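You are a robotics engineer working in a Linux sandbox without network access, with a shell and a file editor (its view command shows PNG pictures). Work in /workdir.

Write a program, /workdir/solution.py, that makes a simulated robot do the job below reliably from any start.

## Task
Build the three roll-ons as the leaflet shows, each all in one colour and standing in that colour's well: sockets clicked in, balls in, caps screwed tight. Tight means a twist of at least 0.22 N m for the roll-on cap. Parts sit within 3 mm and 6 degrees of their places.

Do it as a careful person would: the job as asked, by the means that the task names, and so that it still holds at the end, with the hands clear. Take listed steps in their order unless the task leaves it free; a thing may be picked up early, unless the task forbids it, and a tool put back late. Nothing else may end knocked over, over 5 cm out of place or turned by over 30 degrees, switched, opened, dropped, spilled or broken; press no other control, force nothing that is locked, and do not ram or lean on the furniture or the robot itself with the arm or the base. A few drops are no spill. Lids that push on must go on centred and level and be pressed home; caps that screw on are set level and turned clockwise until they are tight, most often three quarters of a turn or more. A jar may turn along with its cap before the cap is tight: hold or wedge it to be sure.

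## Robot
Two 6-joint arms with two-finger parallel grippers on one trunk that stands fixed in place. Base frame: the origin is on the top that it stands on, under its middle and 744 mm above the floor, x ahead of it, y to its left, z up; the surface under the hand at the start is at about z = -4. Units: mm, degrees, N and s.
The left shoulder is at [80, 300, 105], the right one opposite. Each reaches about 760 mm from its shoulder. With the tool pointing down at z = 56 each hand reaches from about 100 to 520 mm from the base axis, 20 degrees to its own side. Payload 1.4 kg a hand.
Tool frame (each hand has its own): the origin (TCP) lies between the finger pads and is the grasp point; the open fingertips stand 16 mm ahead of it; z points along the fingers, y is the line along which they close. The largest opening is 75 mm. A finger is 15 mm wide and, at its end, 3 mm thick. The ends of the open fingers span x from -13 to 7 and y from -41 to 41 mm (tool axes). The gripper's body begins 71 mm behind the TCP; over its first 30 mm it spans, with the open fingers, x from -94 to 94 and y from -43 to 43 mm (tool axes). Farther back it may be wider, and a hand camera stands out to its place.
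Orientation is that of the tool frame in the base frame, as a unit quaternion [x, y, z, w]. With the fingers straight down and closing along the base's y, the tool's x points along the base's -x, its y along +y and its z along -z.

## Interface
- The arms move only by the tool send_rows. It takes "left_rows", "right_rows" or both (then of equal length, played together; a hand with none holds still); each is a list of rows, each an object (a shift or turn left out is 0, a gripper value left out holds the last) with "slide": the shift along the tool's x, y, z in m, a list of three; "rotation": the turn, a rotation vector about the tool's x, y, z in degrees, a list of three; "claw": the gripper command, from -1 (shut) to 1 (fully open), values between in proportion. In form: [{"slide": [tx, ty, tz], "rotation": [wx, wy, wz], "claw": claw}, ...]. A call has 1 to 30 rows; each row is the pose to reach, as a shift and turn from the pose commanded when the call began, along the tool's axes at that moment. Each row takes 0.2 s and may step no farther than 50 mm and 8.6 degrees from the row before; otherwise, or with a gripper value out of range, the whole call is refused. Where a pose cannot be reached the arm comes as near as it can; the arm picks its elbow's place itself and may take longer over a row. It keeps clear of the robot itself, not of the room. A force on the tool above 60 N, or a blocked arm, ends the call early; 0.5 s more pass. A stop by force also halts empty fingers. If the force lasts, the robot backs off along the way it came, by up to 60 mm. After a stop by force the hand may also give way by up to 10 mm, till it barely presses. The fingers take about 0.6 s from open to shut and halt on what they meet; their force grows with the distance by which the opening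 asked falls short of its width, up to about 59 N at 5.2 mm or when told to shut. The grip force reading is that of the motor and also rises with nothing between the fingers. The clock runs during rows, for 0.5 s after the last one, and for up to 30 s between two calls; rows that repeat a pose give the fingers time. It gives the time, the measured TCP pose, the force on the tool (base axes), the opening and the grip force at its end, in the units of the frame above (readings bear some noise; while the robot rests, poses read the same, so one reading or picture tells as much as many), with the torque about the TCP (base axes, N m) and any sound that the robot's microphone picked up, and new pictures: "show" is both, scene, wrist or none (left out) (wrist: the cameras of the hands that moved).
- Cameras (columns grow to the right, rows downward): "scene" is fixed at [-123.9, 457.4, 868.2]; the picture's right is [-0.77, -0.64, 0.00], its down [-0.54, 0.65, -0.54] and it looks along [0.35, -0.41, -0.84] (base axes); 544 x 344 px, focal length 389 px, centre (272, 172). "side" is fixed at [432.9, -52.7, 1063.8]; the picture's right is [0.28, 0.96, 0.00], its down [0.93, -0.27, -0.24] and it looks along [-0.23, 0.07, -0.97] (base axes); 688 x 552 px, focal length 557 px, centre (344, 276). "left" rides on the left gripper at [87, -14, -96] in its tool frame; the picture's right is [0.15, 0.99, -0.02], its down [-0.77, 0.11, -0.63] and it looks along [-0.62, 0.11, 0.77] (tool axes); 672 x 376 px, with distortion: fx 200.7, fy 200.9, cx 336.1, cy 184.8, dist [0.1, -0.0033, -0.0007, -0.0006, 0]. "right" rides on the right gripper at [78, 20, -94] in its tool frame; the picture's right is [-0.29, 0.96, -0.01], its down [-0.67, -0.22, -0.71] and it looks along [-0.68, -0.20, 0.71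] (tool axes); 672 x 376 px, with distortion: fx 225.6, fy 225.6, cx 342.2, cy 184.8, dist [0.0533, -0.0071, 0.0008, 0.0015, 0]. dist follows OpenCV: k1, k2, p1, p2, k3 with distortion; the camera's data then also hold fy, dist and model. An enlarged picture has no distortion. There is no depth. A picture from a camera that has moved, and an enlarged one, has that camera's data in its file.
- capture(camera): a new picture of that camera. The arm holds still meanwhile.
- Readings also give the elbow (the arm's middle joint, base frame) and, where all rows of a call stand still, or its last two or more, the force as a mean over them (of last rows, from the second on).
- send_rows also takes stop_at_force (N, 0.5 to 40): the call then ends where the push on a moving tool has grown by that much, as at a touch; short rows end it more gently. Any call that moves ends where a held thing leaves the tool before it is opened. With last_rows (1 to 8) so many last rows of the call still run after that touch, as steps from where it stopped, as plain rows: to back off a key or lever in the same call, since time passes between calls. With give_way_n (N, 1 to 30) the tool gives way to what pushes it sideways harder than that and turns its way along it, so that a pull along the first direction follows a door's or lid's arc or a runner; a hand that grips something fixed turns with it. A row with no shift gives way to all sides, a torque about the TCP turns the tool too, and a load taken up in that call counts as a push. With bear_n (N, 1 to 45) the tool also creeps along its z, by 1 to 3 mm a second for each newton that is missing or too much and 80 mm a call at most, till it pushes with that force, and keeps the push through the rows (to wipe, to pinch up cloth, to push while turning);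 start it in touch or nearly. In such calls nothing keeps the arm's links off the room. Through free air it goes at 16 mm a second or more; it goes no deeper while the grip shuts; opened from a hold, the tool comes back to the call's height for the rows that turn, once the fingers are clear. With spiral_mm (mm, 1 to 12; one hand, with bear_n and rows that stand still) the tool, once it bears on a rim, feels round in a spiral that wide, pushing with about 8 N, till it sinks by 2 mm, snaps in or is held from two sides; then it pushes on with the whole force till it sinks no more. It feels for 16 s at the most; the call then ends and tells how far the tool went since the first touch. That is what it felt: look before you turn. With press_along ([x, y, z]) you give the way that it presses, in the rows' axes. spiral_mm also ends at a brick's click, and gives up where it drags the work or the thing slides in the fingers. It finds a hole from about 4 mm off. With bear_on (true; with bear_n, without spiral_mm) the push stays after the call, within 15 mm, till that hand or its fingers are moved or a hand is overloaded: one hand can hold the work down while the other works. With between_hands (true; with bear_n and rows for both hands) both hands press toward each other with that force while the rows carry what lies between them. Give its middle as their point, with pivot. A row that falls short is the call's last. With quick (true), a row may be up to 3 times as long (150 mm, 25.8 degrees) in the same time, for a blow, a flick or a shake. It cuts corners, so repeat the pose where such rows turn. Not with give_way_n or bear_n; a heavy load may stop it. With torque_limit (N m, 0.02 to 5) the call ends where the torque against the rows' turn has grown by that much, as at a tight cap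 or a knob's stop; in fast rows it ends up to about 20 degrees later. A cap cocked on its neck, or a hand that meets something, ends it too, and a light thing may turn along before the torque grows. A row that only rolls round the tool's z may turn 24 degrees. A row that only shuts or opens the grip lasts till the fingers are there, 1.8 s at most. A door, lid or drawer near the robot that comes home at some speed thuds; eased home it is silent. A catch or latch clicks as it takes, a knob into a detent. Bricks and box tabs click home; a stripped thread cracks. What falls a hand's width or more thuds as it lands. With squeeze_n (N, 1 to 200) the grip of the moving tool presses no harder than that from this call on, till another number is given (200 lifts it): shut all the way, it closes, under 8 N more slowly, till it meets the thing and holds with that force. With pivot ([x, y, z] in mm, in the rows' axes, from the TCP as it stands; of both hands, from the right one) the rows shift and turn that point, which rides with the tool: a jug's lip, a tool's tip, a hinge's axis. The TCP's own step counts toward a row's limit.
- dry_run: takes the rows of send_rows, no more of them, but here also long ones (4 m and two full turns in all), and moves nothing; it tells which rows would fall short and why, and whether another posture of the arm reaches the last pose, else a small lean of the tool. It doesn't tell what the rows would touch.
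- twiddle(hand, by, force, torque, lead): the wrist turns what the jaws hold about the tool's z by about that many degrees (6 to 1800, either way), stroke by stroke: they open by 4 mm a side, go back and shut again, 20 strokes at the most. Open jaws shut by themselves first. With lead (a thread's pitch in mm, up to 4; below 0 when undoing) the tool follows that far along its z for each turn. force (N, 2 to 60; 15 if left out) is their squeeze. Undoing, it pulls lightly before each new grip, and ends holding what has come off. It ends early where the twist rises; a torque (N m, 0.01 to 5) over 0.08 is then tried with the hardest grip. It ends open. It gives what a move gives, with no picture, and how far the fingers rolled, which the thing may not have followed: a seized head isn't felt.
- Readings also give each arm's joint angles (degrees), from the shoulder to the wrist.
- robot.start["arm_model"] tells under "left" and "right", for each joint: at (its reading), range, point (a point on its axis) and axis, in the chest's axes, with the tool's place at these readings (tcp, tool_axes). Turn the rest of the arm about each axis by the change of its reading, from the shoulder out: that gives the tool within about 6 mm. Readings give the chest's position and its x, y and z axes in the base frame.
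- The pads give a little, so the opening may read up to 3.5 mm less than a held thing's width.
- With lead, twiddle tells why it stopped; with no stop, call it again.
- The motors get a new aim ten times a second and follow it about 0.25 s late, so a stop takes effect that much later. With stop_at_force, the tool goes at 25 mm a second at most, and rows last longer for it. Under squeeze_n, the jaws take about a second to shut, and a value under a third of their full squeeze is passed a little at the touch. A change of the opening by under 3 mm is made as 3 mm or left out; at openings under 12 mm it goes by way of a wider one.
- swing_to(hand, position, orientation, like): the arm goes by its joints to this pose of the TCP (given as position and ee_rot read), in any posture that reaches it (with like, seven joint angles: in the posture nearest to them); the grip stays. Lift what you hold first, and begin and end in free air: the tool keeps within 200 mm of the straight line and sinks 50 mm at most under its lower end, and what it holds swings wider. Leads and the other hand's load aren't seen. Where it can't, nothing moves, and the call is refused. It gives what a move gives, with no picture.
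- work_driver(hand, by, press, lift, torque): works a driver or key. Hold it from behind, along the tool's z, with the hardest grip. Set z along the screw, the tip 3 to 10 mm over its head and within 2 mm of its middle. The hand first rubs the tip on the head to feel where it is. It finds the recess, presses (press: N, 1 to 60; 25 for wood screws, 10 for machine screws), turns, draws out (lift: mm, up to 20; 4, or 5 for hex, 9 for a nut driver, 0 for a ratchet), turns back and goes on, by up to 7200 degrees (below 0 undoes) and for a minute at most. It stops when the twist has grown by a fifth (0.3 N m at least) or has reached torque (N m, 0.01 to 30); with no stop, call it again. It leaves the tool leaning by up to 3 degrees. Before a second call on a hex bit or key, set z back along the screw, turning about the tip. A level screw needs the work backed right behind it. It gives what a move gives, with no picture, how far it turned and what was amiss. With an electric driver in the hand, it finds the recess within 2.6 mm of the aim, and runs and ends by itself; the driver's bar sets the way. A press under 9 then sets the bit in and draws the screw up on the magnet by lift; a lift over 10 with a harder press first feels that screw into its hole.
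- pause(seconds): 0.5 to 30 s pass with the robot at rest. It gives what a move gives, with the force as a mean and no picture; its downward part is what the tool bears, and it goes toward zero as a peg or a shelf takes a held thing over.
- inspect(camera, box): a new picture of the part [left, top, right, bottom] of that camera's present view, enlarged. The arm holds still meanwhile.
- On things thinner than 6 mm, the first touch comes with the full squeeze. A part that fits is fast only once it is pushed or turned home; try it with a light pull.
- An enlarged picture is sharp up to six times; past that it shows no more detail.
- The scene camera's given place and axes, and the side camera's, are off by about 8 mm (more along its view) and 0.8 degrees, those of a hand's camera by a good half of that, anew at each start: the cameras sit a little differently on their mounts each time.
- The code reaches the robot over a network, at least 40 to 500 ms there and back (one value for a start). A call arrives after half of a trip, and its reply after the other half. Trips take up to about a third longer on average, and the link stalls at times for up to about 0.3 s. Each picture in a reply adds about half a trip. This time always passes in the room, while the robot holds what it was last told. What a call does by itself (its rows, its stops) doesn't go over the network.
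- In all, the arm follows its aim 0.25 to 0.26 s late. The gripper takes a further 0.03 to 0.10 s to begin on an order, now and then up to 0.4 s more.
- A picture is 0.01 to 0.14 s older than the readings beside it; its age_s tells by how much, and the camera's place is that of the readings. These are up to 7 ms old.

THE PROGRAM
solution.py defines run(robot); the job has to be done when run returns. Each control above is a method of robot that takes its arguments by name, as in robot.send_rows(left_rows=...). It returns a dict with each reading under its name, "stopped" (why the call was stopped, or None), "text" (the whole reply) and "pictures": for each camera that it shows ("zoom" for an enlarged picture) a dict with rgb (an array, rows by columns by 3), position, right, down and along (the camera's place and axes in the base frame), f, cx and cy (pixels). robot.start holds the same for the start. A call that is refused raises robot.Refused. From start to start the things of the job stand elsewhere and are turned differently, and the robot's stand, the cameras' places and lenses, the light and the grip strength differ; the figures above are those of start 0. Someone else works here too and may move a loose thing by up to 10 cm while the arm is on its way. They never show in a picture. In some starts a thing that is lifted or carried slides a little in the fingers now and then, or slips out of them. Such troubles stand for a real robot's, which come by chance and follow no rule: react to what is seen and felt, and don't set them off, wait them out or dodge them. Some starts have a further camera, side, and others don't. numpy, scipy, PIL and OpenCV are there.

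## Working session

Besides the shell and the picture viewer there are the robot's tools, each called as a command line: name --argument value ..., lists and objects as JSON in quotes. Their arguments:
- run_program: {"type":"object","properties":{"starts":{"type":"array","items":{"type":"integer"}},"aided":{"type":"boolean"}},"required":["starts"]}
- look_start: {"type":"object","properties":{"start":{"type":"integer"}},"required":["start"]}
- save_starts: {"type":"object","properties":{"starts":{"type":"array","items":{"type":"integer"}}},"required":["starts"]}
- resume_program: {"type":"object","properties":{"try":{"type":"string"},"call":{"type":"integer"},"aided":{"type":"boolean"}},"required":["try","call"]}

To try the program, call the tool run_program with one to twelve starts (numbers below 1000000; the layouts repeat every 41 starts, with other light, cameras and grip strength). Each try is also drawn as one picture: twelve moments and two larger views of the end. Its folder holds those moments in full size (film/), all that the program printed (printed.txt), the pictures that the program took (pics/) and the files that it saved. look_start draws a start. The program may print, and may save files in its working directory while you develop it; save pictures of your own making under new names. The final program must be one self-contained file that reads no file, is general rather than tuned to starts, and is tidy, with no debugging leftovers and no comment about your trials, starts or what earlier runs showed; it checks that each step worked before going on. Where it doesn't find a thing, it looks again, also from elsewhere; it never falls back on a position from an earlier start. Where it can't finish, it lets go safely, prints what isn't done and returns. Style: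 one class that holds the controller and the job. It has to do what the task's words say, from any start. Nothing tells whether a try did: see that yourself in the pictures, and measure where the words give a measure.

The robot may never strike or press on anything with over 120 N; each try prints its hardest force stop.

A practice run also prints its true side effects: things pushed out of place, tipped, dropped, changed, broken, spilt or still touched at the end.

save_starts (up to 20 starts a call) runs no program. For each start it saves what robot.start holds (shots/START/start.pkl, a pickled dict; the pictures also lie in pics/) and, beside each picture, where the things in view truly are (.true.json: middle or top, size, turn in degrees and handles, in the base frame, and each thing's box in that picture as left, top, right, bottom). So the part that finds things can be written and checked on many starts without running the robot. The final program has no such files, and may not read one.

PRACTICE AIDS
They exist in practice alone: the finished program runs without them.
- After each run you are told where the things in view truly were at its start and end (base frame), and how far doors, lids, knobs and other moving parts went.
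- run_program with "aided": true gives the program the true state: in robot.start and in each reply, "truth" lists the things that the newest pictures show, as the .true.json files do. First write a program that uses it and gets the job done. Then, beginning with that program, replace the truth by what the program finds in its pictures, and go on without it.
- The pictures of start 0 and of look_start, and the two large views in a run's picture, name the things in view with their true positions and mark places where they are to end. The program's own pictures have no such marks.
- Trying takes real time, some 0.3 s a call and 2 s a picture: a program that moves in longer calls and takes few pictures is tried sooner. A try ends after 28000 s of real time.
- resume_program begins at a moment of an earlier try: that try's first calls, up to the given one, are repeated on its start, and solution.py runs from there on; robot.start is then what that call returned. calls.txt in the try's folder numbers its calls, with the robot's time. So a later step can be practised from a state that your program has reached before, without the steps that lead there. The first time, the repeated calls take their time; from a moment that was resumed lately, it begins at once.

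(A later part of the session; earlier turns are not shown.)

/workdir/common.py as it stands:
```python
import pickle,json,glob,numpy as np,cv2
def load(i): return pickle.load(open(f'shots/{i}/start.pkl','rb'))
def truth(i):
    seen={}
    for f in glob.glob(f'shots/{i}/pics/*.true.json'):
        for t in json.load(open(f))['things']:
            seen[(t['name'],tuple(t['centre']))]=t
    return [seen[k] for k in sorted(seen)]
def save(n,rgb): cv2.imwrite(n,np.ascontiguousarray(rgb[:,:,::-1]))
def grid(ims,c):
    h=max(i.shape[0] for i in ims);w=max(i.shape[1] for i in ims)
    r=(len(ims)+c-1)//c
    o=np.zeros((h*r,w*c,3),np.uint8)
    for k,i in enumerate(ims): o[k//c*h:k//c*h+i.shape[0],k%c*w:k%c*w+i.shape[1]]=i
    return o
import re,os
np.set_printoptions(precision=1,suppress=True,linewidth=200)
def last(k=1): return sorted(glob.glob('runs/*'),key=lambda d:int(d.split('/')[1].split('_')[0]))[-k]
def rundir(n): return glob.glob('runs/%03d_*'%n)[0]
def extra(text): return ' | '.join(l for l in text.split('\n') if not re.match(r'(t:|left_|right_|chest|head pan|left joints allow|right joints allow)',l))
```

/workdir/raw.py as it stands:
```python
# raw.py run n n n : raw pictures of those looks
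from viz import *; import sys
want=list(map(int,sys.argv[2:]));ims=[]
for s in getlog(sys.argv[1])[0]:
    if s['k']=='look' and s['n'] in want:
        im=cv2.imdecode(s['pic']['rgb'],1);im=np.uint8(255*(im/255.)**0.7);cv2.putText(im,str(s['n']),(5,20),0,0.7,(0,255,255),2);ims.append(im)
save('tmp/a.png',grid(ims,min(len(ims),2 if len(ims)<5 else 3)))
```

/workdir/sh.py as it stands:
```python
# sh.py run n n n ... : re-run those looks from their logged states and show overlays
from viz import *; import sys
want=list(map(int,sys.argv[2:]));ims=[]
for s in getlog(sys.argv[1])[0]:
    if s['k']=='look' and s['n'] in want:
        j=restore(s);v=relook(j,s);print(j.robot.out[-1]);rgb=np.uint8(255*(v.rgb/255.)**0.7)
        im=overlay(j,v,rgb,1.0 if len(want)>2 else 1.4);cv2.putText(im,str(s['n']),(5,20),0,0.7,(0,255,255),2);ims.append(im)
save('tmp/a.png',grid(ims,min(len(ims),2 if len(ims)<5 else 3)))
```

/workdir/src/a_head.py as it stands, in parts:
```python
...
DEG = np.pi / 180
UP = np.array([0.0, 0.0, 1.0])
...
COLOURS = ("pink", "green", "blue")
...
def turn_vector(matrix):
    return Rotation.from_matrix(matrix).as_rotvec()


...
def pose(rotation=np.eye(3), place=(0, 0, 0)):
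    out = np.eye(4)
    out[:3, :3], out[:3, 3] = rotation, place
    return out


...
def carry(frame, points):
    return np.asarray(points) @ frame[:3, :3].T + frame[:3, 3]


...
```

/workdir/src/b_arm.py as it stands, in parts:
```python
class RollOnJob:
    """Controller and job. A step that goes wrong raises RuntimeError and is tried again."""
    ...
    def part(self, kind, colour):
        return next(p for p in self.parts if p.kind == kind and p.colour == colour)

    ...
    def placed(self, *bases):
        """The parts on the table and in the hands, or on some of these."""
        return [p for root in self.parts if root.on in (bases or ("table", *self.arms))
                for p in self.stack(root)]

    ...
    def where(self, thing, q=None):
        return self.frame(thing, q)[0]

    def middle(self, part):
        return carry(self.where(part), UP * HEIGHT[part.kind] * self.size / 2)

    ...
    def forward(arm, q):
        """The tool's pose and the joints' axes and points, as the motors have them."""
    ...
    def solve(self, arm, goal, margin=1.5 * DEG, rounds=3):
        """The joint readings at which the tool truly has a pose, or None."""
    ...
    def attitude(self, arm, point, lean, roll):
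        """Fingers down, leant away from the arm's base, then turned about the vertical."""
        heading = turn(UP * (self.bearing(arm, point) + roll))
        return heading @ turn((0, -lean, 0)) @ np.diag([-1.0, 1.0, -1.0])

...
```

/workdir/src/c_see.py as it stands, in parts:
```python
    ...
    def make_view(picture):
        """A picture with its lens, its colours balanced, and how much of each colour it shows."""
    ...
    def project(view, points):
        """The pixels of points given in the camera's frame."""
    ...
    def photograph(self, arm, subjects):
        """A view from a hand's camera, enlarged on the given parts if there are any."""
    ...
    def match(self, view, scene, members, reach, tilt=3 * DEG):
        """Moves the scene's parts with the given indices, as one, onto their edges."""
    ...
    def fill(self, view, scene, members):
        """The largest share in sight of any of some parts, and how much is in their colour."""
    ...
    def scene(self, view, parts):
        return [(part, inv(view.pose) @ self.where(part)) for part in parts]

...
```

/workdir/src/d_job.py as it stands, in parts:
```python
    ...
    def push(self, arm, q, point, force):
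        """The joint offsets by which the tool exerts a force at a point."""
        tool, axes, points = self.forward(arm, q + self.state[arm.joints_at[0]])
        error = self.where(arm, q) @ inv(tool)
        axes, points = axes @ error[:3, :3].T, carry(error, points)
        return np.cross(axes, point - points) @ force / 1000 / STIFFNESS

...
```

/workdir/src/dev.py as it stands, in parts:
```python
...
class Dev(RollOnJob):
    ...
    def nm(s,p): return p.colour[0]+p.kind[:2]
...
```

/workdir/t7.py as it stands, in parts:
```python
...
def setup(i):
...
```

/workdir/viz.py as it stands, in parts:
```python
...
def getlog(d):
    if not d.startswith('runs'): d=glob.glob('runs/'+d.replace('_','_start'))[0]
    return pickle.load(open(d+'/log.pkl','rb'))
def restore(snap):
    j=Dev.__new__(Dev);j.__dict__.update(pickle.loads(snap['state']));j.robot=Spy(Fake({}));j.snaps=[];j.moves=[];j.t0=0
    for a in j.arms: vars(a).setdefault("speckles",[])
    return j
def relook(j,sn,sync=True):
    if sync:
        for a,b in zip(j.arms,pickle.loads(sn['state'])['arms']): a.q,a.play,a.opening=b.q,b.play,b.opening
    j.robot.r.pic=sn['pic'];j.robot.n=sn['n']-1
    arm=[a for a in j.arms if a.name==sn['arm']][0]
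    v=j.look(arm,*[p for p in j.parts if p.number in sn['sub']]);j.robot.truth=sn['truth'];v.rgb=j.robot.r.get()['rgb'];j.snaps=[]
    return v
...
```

```bash
cd /workdir && export OMP_NUM_THREADS=1 && python3 raw.py 021_1 321 329 277 285 && cp tmp/a.png tmp/b.png && python3 raw.py 021_28 569 && cut -c1-150 runs/021_start28/out.txt | grep -n -A12 -B12 "^#569"
```

```text
462-#560 1043.8  off wba [-2.1 -0.3 22.7] tilt 0.0 F [2.4 3.4 2.2] w 31.1
463-#561 1045.6 TEXT stops so far: 1
464-#562 1045.6 look r f371 pwe gwe pbo gbo pso wba gca | [ 0.5 -0.1 0.1] s0.941 0.8s
465-#562 1045.6  off wba [-1.8 -0.1 21.3] tilt 0.0 F [2. 2.7 1.4] w 31.1
466-#563 1047.8 TEXT stops so far: 1
467-#564 1047.8 look r f367 pwe gwe pbo gbo pso wba gca | [0.9 0. 0.4] s0.941 0.6s
468-#564 1047.8  off wba [-1.3 0.5 21.8] tilt 0.0 F [ 0.5 1.3 -0.1] w 31.1
469-#565 1050.1 TEXT stops so far: 1
470-#565 1050.1  off wba [-1.1 0.7 14.4] tilt 0.0 F [2.8 4.4 3.7] w 31.1
471-#566 1051.3 TEXT stops so far: 1
472-#567 1052.6 TEXT stops so far: 1
473-#568 1054.5 TEXT stops so far: 1
474:#569 1054.5 look r f734 pwe gwe pbo gbo pso UNSEEN wba | [ 0.6 -0.7 -0.5] s0.942 0.2s
475-#570 1056.3 TEXT stops so far: 1
476-#571 1056.3 look r f233 pwe gwe pbo gbo pso gso gca | [ 1. -0.3 0.5] s0.941 0.8s
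477-#571 1056.3 ERR advance the white ball is not to be seen
478-#571 1056.3 MARK pba real 1381 cpu 93
479-#571 1056.3 plan wba left 53.7 [30. 0.] lean 8 
480-#572 1063.4 TEXT stops so far: 1
481-#573 1064.7 TEXT stops so far: 1
482-#574 1071.4 TEXT stops so far: 1
483-#575 1072.4 TEXT stops so far: 1
484-#576 1072.4 look l f237 wba pca bca | [-0.1 0.7 -0.6] s0.941 0.7s
485-#577 1074.4 TEXT left hand out of reach, approached as far as the arm can: row 2 (row 2: the arm would meet the other arm; short by 3.0 mm and 0.0 deg
486-#578 1075.3 TEXT stops so far: 1
```

View /workdir/tmp/b.png

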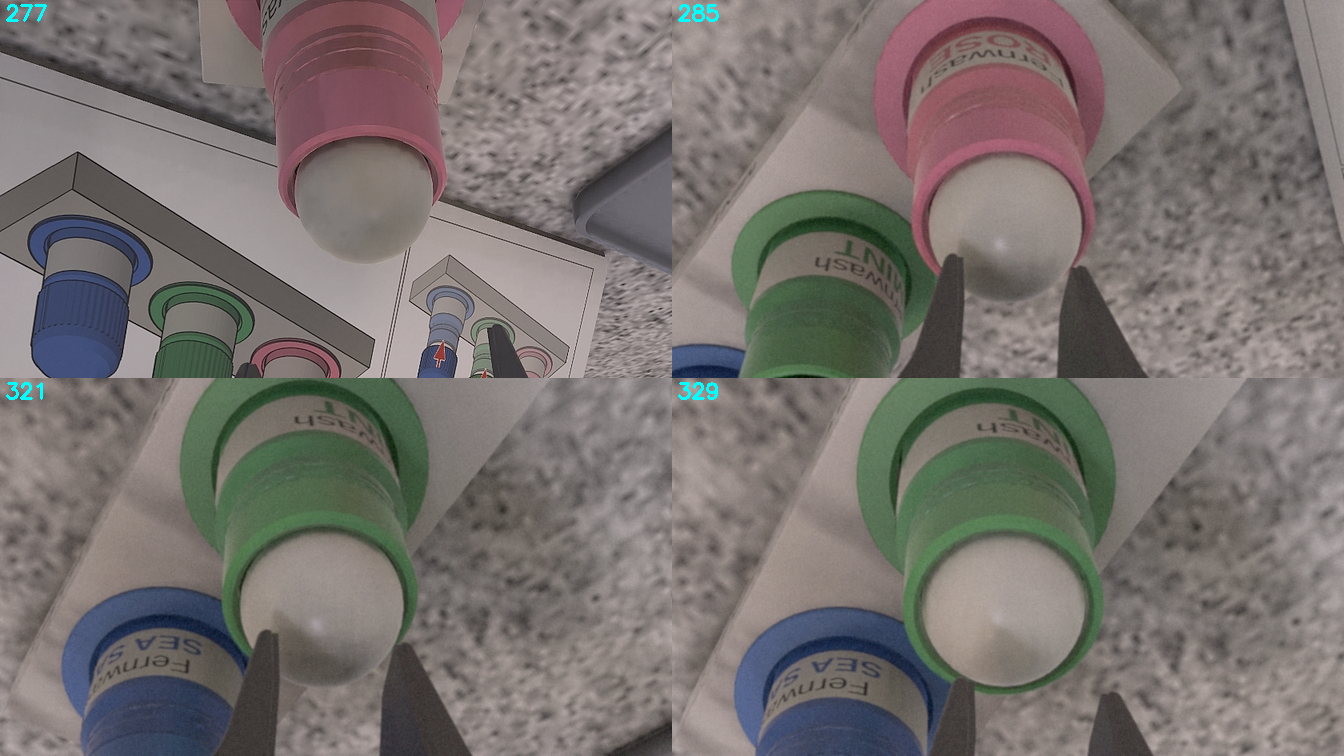

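View /workdir/tmp/a.png

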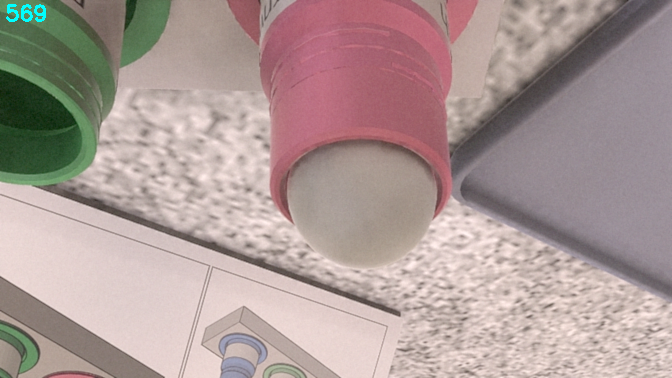

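```bash
cd /workdir && export OMP_NUM_THREADS=1 && cat > t8.py <<'E'
from viz import *
import sys
ims=[]
for s in getlog('021_1')[0]:
    if s['k']=='look' and s['n'] in (77,79,81,97,10,44):
        j=restore(s);j.robot.r.pic=s['pic'];arm=[a for a in j.arms if a.name==s['arm']][0]
        v=j.photograph(arm,());pl=j.placed();sc=j.scene(v,pl)
        for i,p in enumerate(pl):
            if j.fill(v,sc,[i])[0]>0.3:
                f=j.match(v,sc,[i],5)
                print(s['n'],j.nm(p),'q %.2f due %d'%(f.quality,f.due),'fill %.2f'%j.fill(v,f.scene if f.quality else sc,[i])[1],f.shift if f.quality else '')
        g=j.part('bottle','green')
        if g.on:
            c=j.project(v,carry(inv(v.pose),j.middle(g))[None])[0].astype(int)
            sl=np.s_[max(c[1]-55,0):c[1]+55,max(c[0]-50,0):c[0]+50]
            a=np.uint8(np.clip(v.image[sl]*1.8,0,255));t=cv2.applyColorMap(np.uint8(np.clip(v.tones['green'][sl]*500,0,255)),cv2.COLORMAP_JET)[:,:,::-1]
            ims+=[cv2.resize(x,None,fx=3,fy=3,interpolation=0) for x in(a,t)]
save('tmp/a.png',grid(ims,4))
E
python3 t8.py
```

```text
10 pwe q 0.69 due 114 fill 0.76 [-1.1 -0.6 -0.3]
10 pbo q 0.79 due 163 fill 1.00 [ 0.4 -1.4  4.3]
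10 bso q 0.67 due 126 fill 0.99 [-5.2 -1.4  3.5]
44 bbo q 0.81 due 155 fill 0.99 [-1.2  2.2 -3.1]
77 gbo q 0.52 due 202 fill 0.95 [ 0.4 -2.   4.4]
77 bbo q 0.86 due 201 fill 0.99 [-0.6 -0.8  1.4]
79 gbo q 0.49 due 184 fill 0.95 [ 1.7  1.4 -1.7]
79 bbo q 0.77 due 185 fill 0.98 [0.5 0.1 1.1]
81 bbo q 0.73 due 158 fill 0.98 [0.  0.  2.7]
81 pso q 1.00 due 55 fill 1.00 [-0.4  2.4 -2.5]
97 gbo q 0.57 due 205 fill 0.95 [0.6 0.  3.3]
97 bbo q 0.87 due 207 fill 0.99 [-0.8  1.6 -1.4]
```

View /workdir/tmp/a.png

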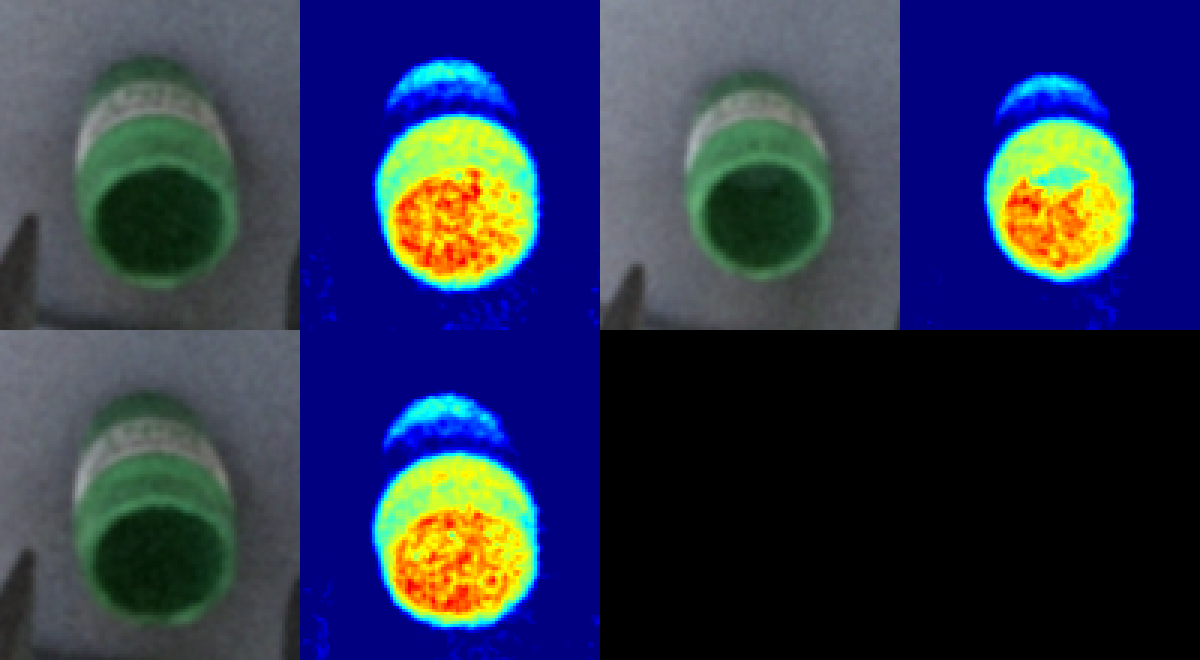

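```bash
cd /workdir && export OMP_NUM_THREADS=1 && cat > t9.py <<'E'
from viz import *
R={c:[] for c in COLOURS};B={c:[] for c in COLOURS}
for i in range(40):
    st=load(i)
    for cam in('left','right'):
        v=RollOnJob.make_view(st['pictures'][cam])
        anyc=cv2.dilate(cv2.morphologyEx(np.uint8(~v.plain),cv2.MORPH_OPEN,np.ones((3,3))),np.ones((21,21)))>0
        for c in COLOURS:
            m=cv2.erode(np.uint8(v.tones[c]>0.15),np.ones((5,5)))>0
            if m.sum()>300: R[c].append(np.median(v.tones[c][m&(v.light>np.median(v.light[m]))]))
            B[c].append(np.percentile(v.tones[c][~anyc],[50,90,99,99.9]))
np.set_printoptions(precision=2)
for c in COLOURS: print(c,len(R[c]),np.percentile(R[c],[0,10,50,90,100]),'bg median',np.median(B[c],0),'max',np.max(B[c],0))
E
python3 t9.py; ls runs | tr '\n' ' '
```

```text
pink 77 [0.38 0.4  0.43 0.47 0.49] bg median [-0.01  0.01  0.04  0.06] max [0.   0.06 0.09 0.11]
green 77 [0.29 0.33 0.36 0.41 0.43] bg median [-0.01  0.    0.02  0.04] max [-0.01  0.03  0.04  0.13]
blue 78 [0.41 0.47 0.51 0.53 0.55] bg median [-0.37 -0.17 -0.11 -0.05] max [-0.3  -0.09 -0.    0.07]
003_start5 004_start5 005_start5 006_start5 007_start5 008_start46 008_start5 009_start5 009_start8 010_start5 010_start8 011_start5 012_start5 013_start5 014_start5 015_start5 016_start5 017_start5 018_start5 019_start5 020_start5 021_start1 021_start28 
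```

```bash
cd /workdir && grep -h "would meet" runs/0{09,1*,2*}_*/out.txt | cut -c1-260 | head -20; grep -v "stops so far" runs/021_start28/out.txt | grep -E "ERR|plan|MARK" | cut -c1-120 | sed -n 1,60p
```

```text
#544 813.6 TEXT left hand out of reach, approached as far as the arm can: row 2 (row 2: the arm would meet the robot's body; short by 8.0 mm and 2.0 degrees)
#546 815.1 TEXT left hand out of reach, approached as far as the arm can: row 1 (row 1: the arm would meet the robot's body; short by 24.0 mm and 5.0 degrees)
#167 252.6 TEXT left hand out of reach, approached as far as the arm can: row 3 (row 3: the arm would meet the robot's body; short by 6.0 mm and 0.0 degrees)
#177 265.9 TEXT left hand out of reach, approached as far as the arm can: row 3 (row 3: the arm would meet the robot's body; short by 5.0 mm and 0.0 degrees)
#186 278.5 TEXT left hand out of reach, approached as far as the arm can: row 4 (row 4: the arm would meet the robot's body; short by 11.0 mm and 0.0 degrees)
#195 291.0 TEXT left hand out of reach, approached as far as the arm can: row 3 (row 3: the arm would meet the robot's body; short by 5.0 mm and 0.0 degrees)
#204 303.5 TEXT left hand out of reach, approached as far as the arm can: row 3 (row 3: the arm would meet the robot's body; short by 3.0 mm and 0.0 degrees)
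#213 316.2 TEXT left hand out of reach, approached as far as the arm can: row 4 (row 4: the arm would meet the robot's body; short by 6.0 mm and 0.0 degrees)
#222 328.5 TEXT left hand out of reach, approached as far as the arm can: row 4 (row 4: the arm would meet the robot's body; short by 10.0 mm and 0.0 degrees)
#577 1074.4 TEXT left hand out of reach, approached as far as the arm can: row 2 (row 2: the arm would meet the other arm; short by 3.0 mm and 0.0 degrees) | stops so far: 1
#583 1083.8 TEXT left hand out of reach, approached as far as the arm can: row 4 (row 4: the arm would meet the other arm; short by 5.0 mm and 0.0 degrees) | stops so far: 1
#594 1100.0 TEXT left hand out of reach, approached as far as the arm can: row 3 (row 3: the arm would meet the other arm; short by 13.0 mm and 1.0 degrees) | stops so far: 1
#605 1117.5 TEXT left hand out of reach, approached as far as the arm can: row 6 (row 6: the arm would meet the other arm; short by 10.0 mm and 1.0 degrees) | stops so far: 1
#606 1119.8 TEXT left hand out of reach, approached as far as the arm can: row 2 (row 2: the arm would meet the other arm; short by 12.0 mm and 4.0 degrees) | stops so far: 1
#607 1122.0 TEXT left hand out of reach, approached as far as the arm can: row 1 (row 1: the arm would meet the other arm; short by 13.0 mm and 3.0 degrees) | stops so far: 1
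#608 1123.1 TEXT left hand out of reach, approached as far as the arm can: row 1 (row 1: the arm would meet the other arm; short by 13.0 mm and 3.0 degrees) | stops so far: 1
#34 67.3 MARK pbo real 56 cpu 11
#34 67.3 plan pbo left 61.0 [0. 0.] lean 0 
#55 95.0 MARK gbo real 87 cpu 13
#55 95.0 plan gbo right 51.1 [24. 0.] lean 24 
#77 129.5 MARK bbo real 124 cpu 16
#77 129.5 plan bbo left 49.8 [24. 30.] lean 24 
#112 176.4 MARK pso real 179 cpu 19
#112 176.4 plan pso left 58.8 [ 0. 30.] lean 0 
#163 243.3 MARK gso real 279 cpu 23
#163 243.3 plan gso left 47.7 [16. 0.] lean 16 
#168 253.4 ERR advance the arm fell short
#171 257.8 MARK gso real 290 cpu 24
#171 257.8 plan gso left 51.4 [16. 0.] lean 16 
#178 266.9 ERR advance the arm fell short
#181 271.3 MARK gso real 300 cpu 26
#181 271.3 plan gso left 51.4 [16. 0.] lean 16 
#187 279.4 ERR advance the arm fell short
#190 283.8 MARK gso real 310 cpu 27
#190 283.8 plan gso left 51.4 [16. 0.] lean 16 
#196 291.9 ERR advance the arm fell short
#199 296.3 MARK gso real 319 cpu 29
#199 296.3 plan gso left 51.4 [16. 0.] lean 16 
#205 304.4 ERR advance the arm fell short
#208 308.6 MARK gso real 328 cpu 30
#208 308.6 plan gso left 51.3 [16. 0.] lean 16 
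#214 317.1 ERR advance the arm fell short
#217 321.4 MARK gso real 338 cpu 32
#217 321.4 plan gso left 51.3 [16. 0.] lean 16 
#223 329.4 ERR advance the arm fell short
#226 333.8 MARK bso real 347 cpu 33
#226 333.8 plan bso right 48.9 [32. 0.] lean 32 
#256 377.2 ERR advance stopped in row 3 (right hand): the arm was blocked (hand on something outside); the commanded pos
#257 378.4 MARK bso real 415 cpu 36
#261 382.5 ERR advance the blue well is not to be seen
#262 384.6 MARK bso real 426 cpu 37
#315 501.6 ERR advance not found: blue well
#316 503.3 MARK bso real 617 cpu 46
#370 627.1 ERR advance not found: blue well
#371 628.8 MARK bso real 795 cpu 57
#425 752.5 ERR advance not found: blue well
#426 754.3 MARK bso real 967 cpu 68
#480 876.2 ERR advance not found: blue well
#481 878.0 MARK bso real 1135 cpu 77
#535 1000.5 ERR advance not found: blue well
#541 1014.6 MARK pba real 1341 cpu 87
#541 1014.6 plan wba right 54.0 [0. 0.] lean 32 
#571 1056.3 ERR advance the white ball is not to be seen
#571 1056.3 MARK pba real 1381 cpu 93
#571 1056.3 plan wba left 53.7 [30. 0.] lean 8 
#578 1075.3 ERR advance the arm fell short
#578 1075.3 MARK pba real 1392 cpu 95
#578 1075.3 plan wba left 53.7 [30. 0.] lean 8 
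#584 1084.6 ERR advance the arm fell short
#587 1089.1 MARK pba real 1402 cpu 97
#587 1089.1 plan wba left 53.8 [30. 0.] lean 8 
#595 1100.8 ERR advance the arm fell short
#598 1105.2 MARK pba real 1414 cpu 99
#598 1105.2 plan wba left 53.9 [30. 0.] lean 8 
#605 1117.5 ERR advance the arm fell short
#605 1117.5 MARK pba real 1424 cpu 101grep: runs/009_*/out.txt: No such file or directory
```

View /workdir/start0/pics/000_side.png

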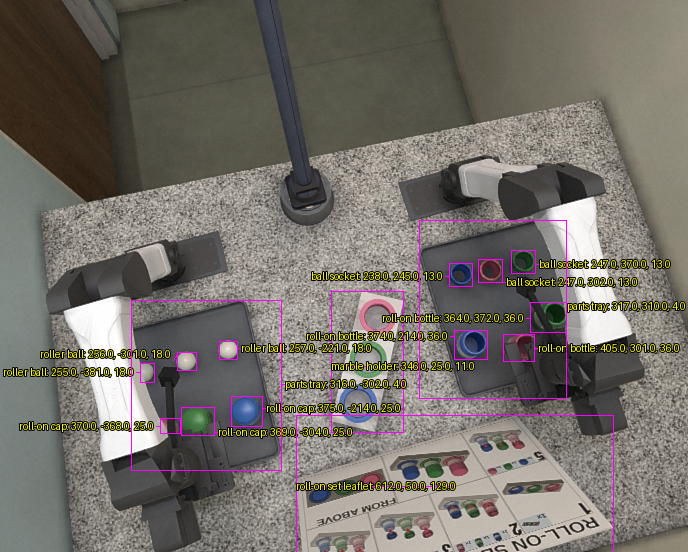

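```bash
cd /workdir && export OMP_NUM_THREADS=1 && cat > t10.py <<'E'
from viz import *
for run,ns in (('021_28',(167,177,186,195,204)),('021_1',(544,546))):
    snaps,moves=getlog(run);j=restore([s for s in snaps if s['k']=='mark'][0])
    def desc(arm,q):
        t,ax,pts=j.forward(arm,q);c=(t@arm.mount)[:3,3]-pts[0];tc=t[:3,3]-pts[0]
        # distance to upper arm
        a,b=pts[1],pts[2];cc=c+pts[0];u=np.clip((cc-a)@(b-a)/norm(b-a)**2,0,1)
        return np.r_[norm(c[:2]),cc[2],norm(cc-a-u*(b-a)),norm(tc[:2]),t[2,3]],q/DEG
    A={a.name:a for a in j.arms}
    print(j.forward(A['left'],A['left'].q)[2][:2])
    ok=sorted([(desc(A[m['arm']],m['aim'])[0][0],i) for i,m in enumerate(moves)])
    last=None
    for r,i in ok[:70]:
        d=desc(A[moves[i]['arm']],moves[i]['aim'])
        if last is None or norm(d[0]-last)>12: print('ok',moves[i]['n'],*d)
        last=d[0]
    for l in open(glob.glob('runs/'+run.replace('_','_start'))[0]+'/calls.txt'):
        if any(l.startswith(str(n)) for n in ns): print(l[:200].strip())
    for s in snaps:
        if s['n']-1 in ns or s['n']-2 in ns or s['n']+1 in ns:
            a=restore(s).arms[0];print(s['n'],*desc(a,a.q))
E
python3 t10.py | cut -c1-160 | head -70
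```

```text
[[ 59.9 299.9  64.2]
 [ 79.  305.8 105.1]]
ok 352 [ 67.1 245.4  87.5 142.7 149.6] [  7.4 -18.  114.2  84.3  88.7   0.2]
167 252.6 s send_rows
177 265.9 s send_rows
186 278.5 s send_rows
195 291.0 s send_rows
204 303.5 s send_rows
185 [ 93.  132.1  78.5 188.6  59.4] [-26.4 -20.  135.1  51.8  90.2   2.6]
194 [ 91.  129.1  75.7 186.2  56.2] [-26.2 -20.3 136.1  51.3  90.2   2.8]
203 [ 91.9 132.2  77.6 187.   59.2] [-25.8 -20.2 135.3  52.   90.4   3. ]
[[ 60.2 300.   64. ]
 [ 79.7 304.3 104.9]]
ok 487 [ 67.2 238.   84.8 143.1 145.4] [ 20.  -17.5 114.8  83.7  90.4  -1.7]
ok 34 [ 91.3 244.9  98.5 170.5 148.6] [ -2.6 -11.9 109.9  82.5  89.2  -0.7]
ok 508 [105.1 241.7 108.1 183.1 147.4] [-36.4 -10.3 108.7  80.9  90.2   3.8]
ok 20 [108.3 233.8 107.3 190.1 139.8] [ -0.4  -8.9 109.3  78.9  90.3  -0.6]
ok 540 [132.9 241.3 121.7 213.2 146.2] [ 53.5  -3.7 103.3  79.8  87.9   1.2]
ok 224 [133.7 143.  114.2 210.4  50.9] [  7.5  -0.4 122.3  58.9  91.2  -0.6]
ok 227 [134.  106.7 113.9 210.5  14.1] [  6.8   3.2 127.7  50.3  91.2  -1.2]
ok 484 [134.1 240.  121.9 215.  145. ] [ 53.3  -3.3 103.2  79.5  87.8   0.2]
ok 230 [134.2 137.1 114.6 212.6  46.1] [  6.7  -0.4 123.3  57.1  91.2  -1.3]
ok 179 [135.8 108.3 115.5 211.9  15. ] [-15.8   3.8 126.9  50.8  90.7  -1.8]
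ok 177 [136.5 143.1 116.1 212.   49.8] [-15.5   0.9 121.4  59.4  91.4  -1. ]
ok 203 [142.2 109.  121.5 219.3  16.6] [-42.2   4.8 125.4  51.   92.   -2.1]
ok 200 [142.5 140.5 120.7 217.8  46.7] [-41.8   2.8 120.3  59.1  91.7  -2.1]
ok 535 [151.6 235.4 130.6 229.4 144. ] [11.2  0.5 99.8 79.9 90.9 -0.6]
ok 471 [169.7 238.7 139.3 248.6 147.5] [60.1  4.4 94.9 80.5 89.7 -1.8]
544 813.6 s send_rows
546 815.1 s send_rows
545 [171.3 243.9 138.8 250.7 152.8] [97.7  5.  93.  81.8 90.1 -3. ]
547 [171.2 243.9 138.8 250.7 152.8] [97.7  5.  93.  81.8 90.1 -3. ]
```

```bash
cd /workdir && grep -v "stops so far" runs/021_start1/out.txt | awk -F'[# ]' '$2>=390' | sed -E 's/ \| \[.*//' | cut -c1-130 | grep -vE "  tq" | awk 'NR<=12 || /\+|ERR|plan|MARK|twist|grip|UNSEEN/' | head -90
```

```text
#390 515.9 look l f837 gwe bwe gbo bbo gso bso UNSEEN wba
#392 517.5 look l f205 pwe gwe bwe pbo gbo bbo pso gso bso wba pca gca bca
#392 517.5 ERR advance the white ball is not to be seen
#392 517.5 MARK gba real 638 cpu 60
#392 517.5 plan wba right 57.3 [0. 0.] lean 16 
#396 530.5 look r f199 wba pca gca bca
#398 533.0 look r f695 wba
#400 536.2  grip wba -0.9
#402 537.6 look r f701 wba pca gca
#404 543.1 look r f401 pwe bwe pbo bbo pso bso wba wba UNSEEN gwe UNSEEN gbo UNSEEN gso
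#406 545.6 look r f199 pwe bwe pbo bbo pso bso wba wba
#406 545.6 ERR advance the green well is not to be seen
#412 557.6 MARK bba real 671 cpu 65
#412 557.6 plan wba right 59.6 [0. 0.] lean 0 
#417 566.6  grip wba -0.9
#428 580.0 MARK bba real 696 cpu 71
#447 608.4 ERR advance it sits askew
#450 613.0 MARK bba real 730 cpu 72
#462 624.9 look l f934 bwe bbo bso UNSEEN wba
#464 626.8 ERR advance the white ball is not to be seen
#464 626.8 MARK bba real 754 cpu 75
#509 720.3 ERR advance not found: white ball
#509 720.3 MARK bba real 829 cpu 98
#512 727.6 look l f205 pwe pbo pso wba wba+ gca bca
#514 730.4 plan wba right 64.8 [15. 0.] lean 0 
#519 745.9 ERR advance the white ball is not to be seen
#519 745.9 MARK bba real 851 cpu 107
#541 800.6 look r f199 wba+ pca gca bca
#545 814.4 ERR advance the arm fell short
#545 814.4 MARK bba real 899 cpu 120
#547 815.9 ERR advance the arm fell short
#547 815.9 MARK pca real 900 cpu 120
#547 815.9 plan pca right 49.1 [32. 45.] lean 32 
#557 836.9  grip pca -1.4
#570 857.3  twist -70 of -70 [-1.7 -2.3 10.4]
#583 880.3  grip pbo -1.7
#589 892.2  twist 115 of 131 [0.8 1.8 0.3]
#594 897.3  grip pca -1.5
#596 906.9  twist -224 of -433 [ 3. 3.1 -0.6]
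#601 919.7  twist 224 of 240 [1. 1.4 0.8]
#607 926.1  grip pca -1.5
#609 935.1  twist -208 of -208 [2.9 1.4 0.8]
#619 951.2  twist 174 of 174 [2.5 3.2 1. ]
#625 957.1  grip pca -1.2
#642 974.9  twist -23 of -23 [-1.4 -1.6 -2.1]
#646 980.9  grip pca -1.2
#652 995.0 look r f347 pbo pca UNSEEN pwe
#654 997.0 ERR advance the pink well is not to be seen
#655 999.1 MARK pbo real 1242 cpu 138
#658 1008.3 look l f205 pwe+ gca bca
#677 1036.9 look r f340 pbo pca UNSEEN pwe
#679 1039.0 ERR advance the pink well is not to be seen
#680 1041.3 MARK pbo real 1324 cpu 149
#683 1050.5 look l f205 pwe+ gca bca
#699 1069.1 look l f205 pwe wba+
#702 1080.1 look r f353 pbo pca UNSEEN pwe
#704 1082.3 ERR advance the pink well is not to be seen
#705 1084.4 MARK pbo real 1420 cpu 161
#708 1093.8 look l f205 pwe+ gca bca
#724 1111.3 look l f205 pwe wba+
#727 1122.3 look r f348 pbo pca UNSEEN pwe
#729 1124.6 ERR advance the pink well is not to be seen
#730 1127.0 MARK pbo real 1515 cpu 172
#733 1136.4 look l f205 pwe+ gca bca
#752 1164.9 look r f332 pbo pca UNSEEN pwe
#754 1167.1 ERR advance the pink well is not to be seen
#755 1169.2 MARK pbo real 1608 cpu 183
#758 1178.6 look l f205 pwe+ gca bca
#777 1207.2 look r f342 pbo pca UNSEEN pwe
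#779 1209.4 ERR advance the pink well is not to be seen
#780 1211.4 MARK pbo real 1706 cpu 194
#783 1220.4 look l f205 pwe+ gca bca
#802 1249.2 look r f343 pbo pca UNSEEN pwe
#804 1251.5 ERR advance the pink well is not to be seen
#812 1269.5 MARK end real 1812 cpu 206
```

```bash
cd /workdir && export OMP_NUM_THREADS=1 && grep -v "stops so far: .$" runs/021_start28/out.txt | awk -F'[# ]' '($2>=112 && $2<=163) || ($2>=245 && $2<=257)' | sed -E 's/ \| \[.*//' | cut -c1-330 ; cat > t11.py <<'E'
from t7 import *
j,T=setup(5);a=j.arms[0]
for r,lean in((250,0),(400,0),(430,8),(460,16),(490,24),(521,32)):
    p=np.r_[60+r,300,70];q=j.solve(a,pose(j.attitude(a,p,lean*DEG,0),p))
    if q is None: print(r,lean,None);continue
    d=j.push(a,q,p,-UP*41);m=inv(j.forward(a,q)[0])@j.forward(a,q+d)[0];print(r,lean,q/DEG,d/DEG,norm(m[:3,3]),norm(turn_vector(m[:3,:3]))/DEG)
E
python3 t11.py; python3 sh.py 021_28 119 121 131 140
```

```text
#112 176.4 look l f744 bwe bbo
#112 176.4  off bbo [ 0.3 0.3 -0.3] tilt 0.2
#112 176.4  off bbo [ 0.2 0.2 -0.2] tilt 0.1
#112 176.4 MARK pso real 179 cpu 19
#112 176.4 plan pso left 58.8 [ 0. 30.] lean 0 
#114 183.9 look l f237 pso bso gca
#117 186.8 look l f785 pso bso
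#118 188.9  grip pso -0.7
#120 190.4 look l f785 pso
#122 195.8 look l f559 pwe gwe pbo gbo pso
#122 195.8  off pso [ 0.1 1.6 20. ] tilt 5.2 F [-2.6 1.1 -0.8] w 38.1
#127 200.7 look l f562 pwe gwe pbo gbo pso
#127 200.7  off pso [ 2.5 -1.3 11.4] tilt 5.5 F [-1.8 1.1 -1.6] w 38.1
#132 205.7 look l f562 pwe gwe pbo gbo pso
#132 205.7  off pso [ 1.9 -0.5 11.1] tilt 6.6 F [ 2.9 -1.7 1.5] w 38.1
#137 211.3 look l f566 pwe gwe pbo gbo pso
#137 211.3  off pso [ 2.8 -0.9 10.9] tilt 6.2 F [-4.9 2.6 -2. ] w 38.1
#142 216.8 look l f556 pwe gwe pbo gbo pso
#142 216.8  off pso [ 4.2 -1.4 13.2] tilt 6.8 F [-3.2 2.1 -1.5] w 38.1
#147 222.6 look l f569 pwe gwe pbo gbo pso
#147 222.6  off pso [ 2.9 -0.9 11.2] tilt 6.3 F [-2.3 0.3 -0.6] w 38.1
#152 229.4  off pso [ 3.2 -1.1 7.4] tilt 6.6 F [ 4.4 -2.2 4.2] w 38.1
#159 238.3  bear l [-5.2 3.3 47. ] moved [ -0.3 -2. -10.9] w 38.1
#160 240.2 TEXT heard: snap
#163 243.3 look l f735 pwe gwe pbo gbo pso(4)
#163 243.3  off pso [-1.4 1. 1.5] tilt 1.7
#163 243.3  off pso [-0.3 0.1 -0.2] tilt 0.2
#163 243.3 MARK gso real 279 cpu 23
#163 243.3 plan gso left 47.7 [16. 0.] lean 16 
#249 367.1 look r f390 gwe bwe gbo bbo bso
#249 367.1  off bso [-0.1 -0.2 11.3] tilt 0.1 F [-1.4 -1.1 0.3] w 38.1
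#250 369.1  off bso [0.6 0.2 8. ] tilt 0.3 F [2.9 1.7 1.4] w 38.1
#255 376.3 TEXT stops so far: 1 | stopped in row 3 (right hand): the arm was blocked (hand on something outside); the commanded pose is now the measured one
#256 377.2 ERR advance stopped in row 3 (right hand): the arm was blocked (hand on something outside); the commanded pose is now the measured one
#257 378.4 MARK bso real 415 cpu 36
250 0 [  0.1   6.2 110.7  63.1  90.    0. ] [  0.    6.8   5.9 -10.3  -0.    0. ] 55.7041491355635 2.3525572783316964
400 0 [ 0.  40.6 62.1 77.3 90.   0. ] [ -0.   11.2   6.1 -10.3  -0.    0. ] 105.09060419253792 6.948871823497909
430 8 [ 0.  39.5 63.1 69.4 90.   0. ] [ 0.  12.   7.1 -2.4 -0.   0. ] 117.53249403100426 16.780714163568916
460 16 [ 0.  38.3 65.2 60.5 90.   0. ] [-0.  12.9  8.1  5.6 -0.   0. ] 145.45739051124798 26.66630093760877
490 24 [ 0.  37.4 68.1 50.6 90.   0. ] [ 0.  13.8  9.1 13.5 -0.   0. ] 183.24375000761532 36.42377429673496
521 32 [ 0.  37.1 70.8 40.  90.  -0. ] [ 0.  14.7 10.  21.2 -0.   0. ] 226.78689319616356 45.90092005104439Traceback (most recent call last):
  File "/workdir/sh.py", line 8, in <module>
    save('tmp/a.png',grid(ims,min(len(ims),2 if len(ims)<5 else 3)))
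                     ~~~~^^^^^^^^^^^^^^^^^^^^^^^^^^^^^^^^^^^^^^^^^^
  File "/workdir/common.py", line 11, in grid
    h=max(i.shape[0] for i in ims);w=max(i.shape[1] for i in ims)
ValueError: max() iterable argument is empty
```

```bash
cd /workdir && export OMP_NUM_THREADS=1 && python3 sh.py 021_28 117 120 122 147; python3 - <<'E'
from viz import *
for s in getlog('021_28')[0]:
    if s['k']=='look' and s['n'] in(117,120,122,127,132,147):
        j=restore(s);relook(j,s);a=j.arms[0];p=j.part('socket','pink');l=inv(j.where(a))@j.where(p)
        print(s['n'],a.q/DEG,'axis in tool',l[:3,2]/DEG,'sd',np.sqrt(j.cover[p.at,p.at][3:])/DEG,'tool z',j.where(a)[:3,2]/DEG,'axis',j.where(p)[:3,2]/DEG,j.where(p)[:3,3])
print(a.limits/DEG)
E
```

```text
#117 0 look l f785 pso bso | [0.2 0.9 0.4] s0.944 0.1s
#120 0 look l f785 pso | [0. 0. 0.] s0.944 0.2s
#122 0 look l f559 pwe gwe pbo gbo pso | [ 0.2 -0.3 0. ] s0.944 0.2s
#147 0 look l f569 pwe gwe pbo gbo pso | [-0.1 0.3 0.2] s0.943 0.2s
117 [ -6.   -8.7 135.5  56.3  89.8  25.8] axis in tool [  0.2  -0.  -57.3] sd [0.1 0.2 2.3] tool z [ -0.1  -0.1 -57.3] axis [-0.  -0.  57.3] [221.4 298.6  -0.4]
120 [ -6.3 -10.9 130.6  62.4  89.6  25.7] axis in tool [  0.4  -0.  -57.3] sd [0.3 0.2 3. ] tool z [  1.    0.  -57.3] axis [-1.4 -0.2 57.3] [227.5 299.7  26.5]
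122 [ 28.8  35.7  60.9  85.1  88.7 -26. ] axis in tool [  3.7  -2.1 -57.1] sd [0.6 1.1 3.1] tool z [  0.7  -0.5 -57.3] axis [-4.5  2.5 57.1] [401.1 125.2  82.7]
127 [ 29.   37.6  59.9  85.1  88.9 -26. ] axis in tool [  4.9  -2.6 -57. ] sd [0.5 0.8 2.8] tool z [ -0.1   0.1 -57.3] axis [-4.8  2.6 57. ] [403.5 122.1  74.1]
132 [ 29.   36.6  61.5  83.9  89.2 -26.1] axis in tool [  5.4  -2.9 -57. ] sd [0.4 0.7 2.6] tool z [  0.4   0.1 -57.3] axis [-5.7  3.  56.9] [403.  123.   73.8]
147 [ 28.8  38.3  58.9  85.9  88.9 -25.8] axis in tool [  6.   -3.3 -56.9] sd [0.4 0.5 2.1] tool z [ -0.6   0.3 -57.3] axis [-5.4  2.9 57. ] [403.9 122.5  73.9]
[[-148.  -88.    2.  -88.    2. -118.]
 [ 173.  118.  175.   88.  178.  118.]]
```

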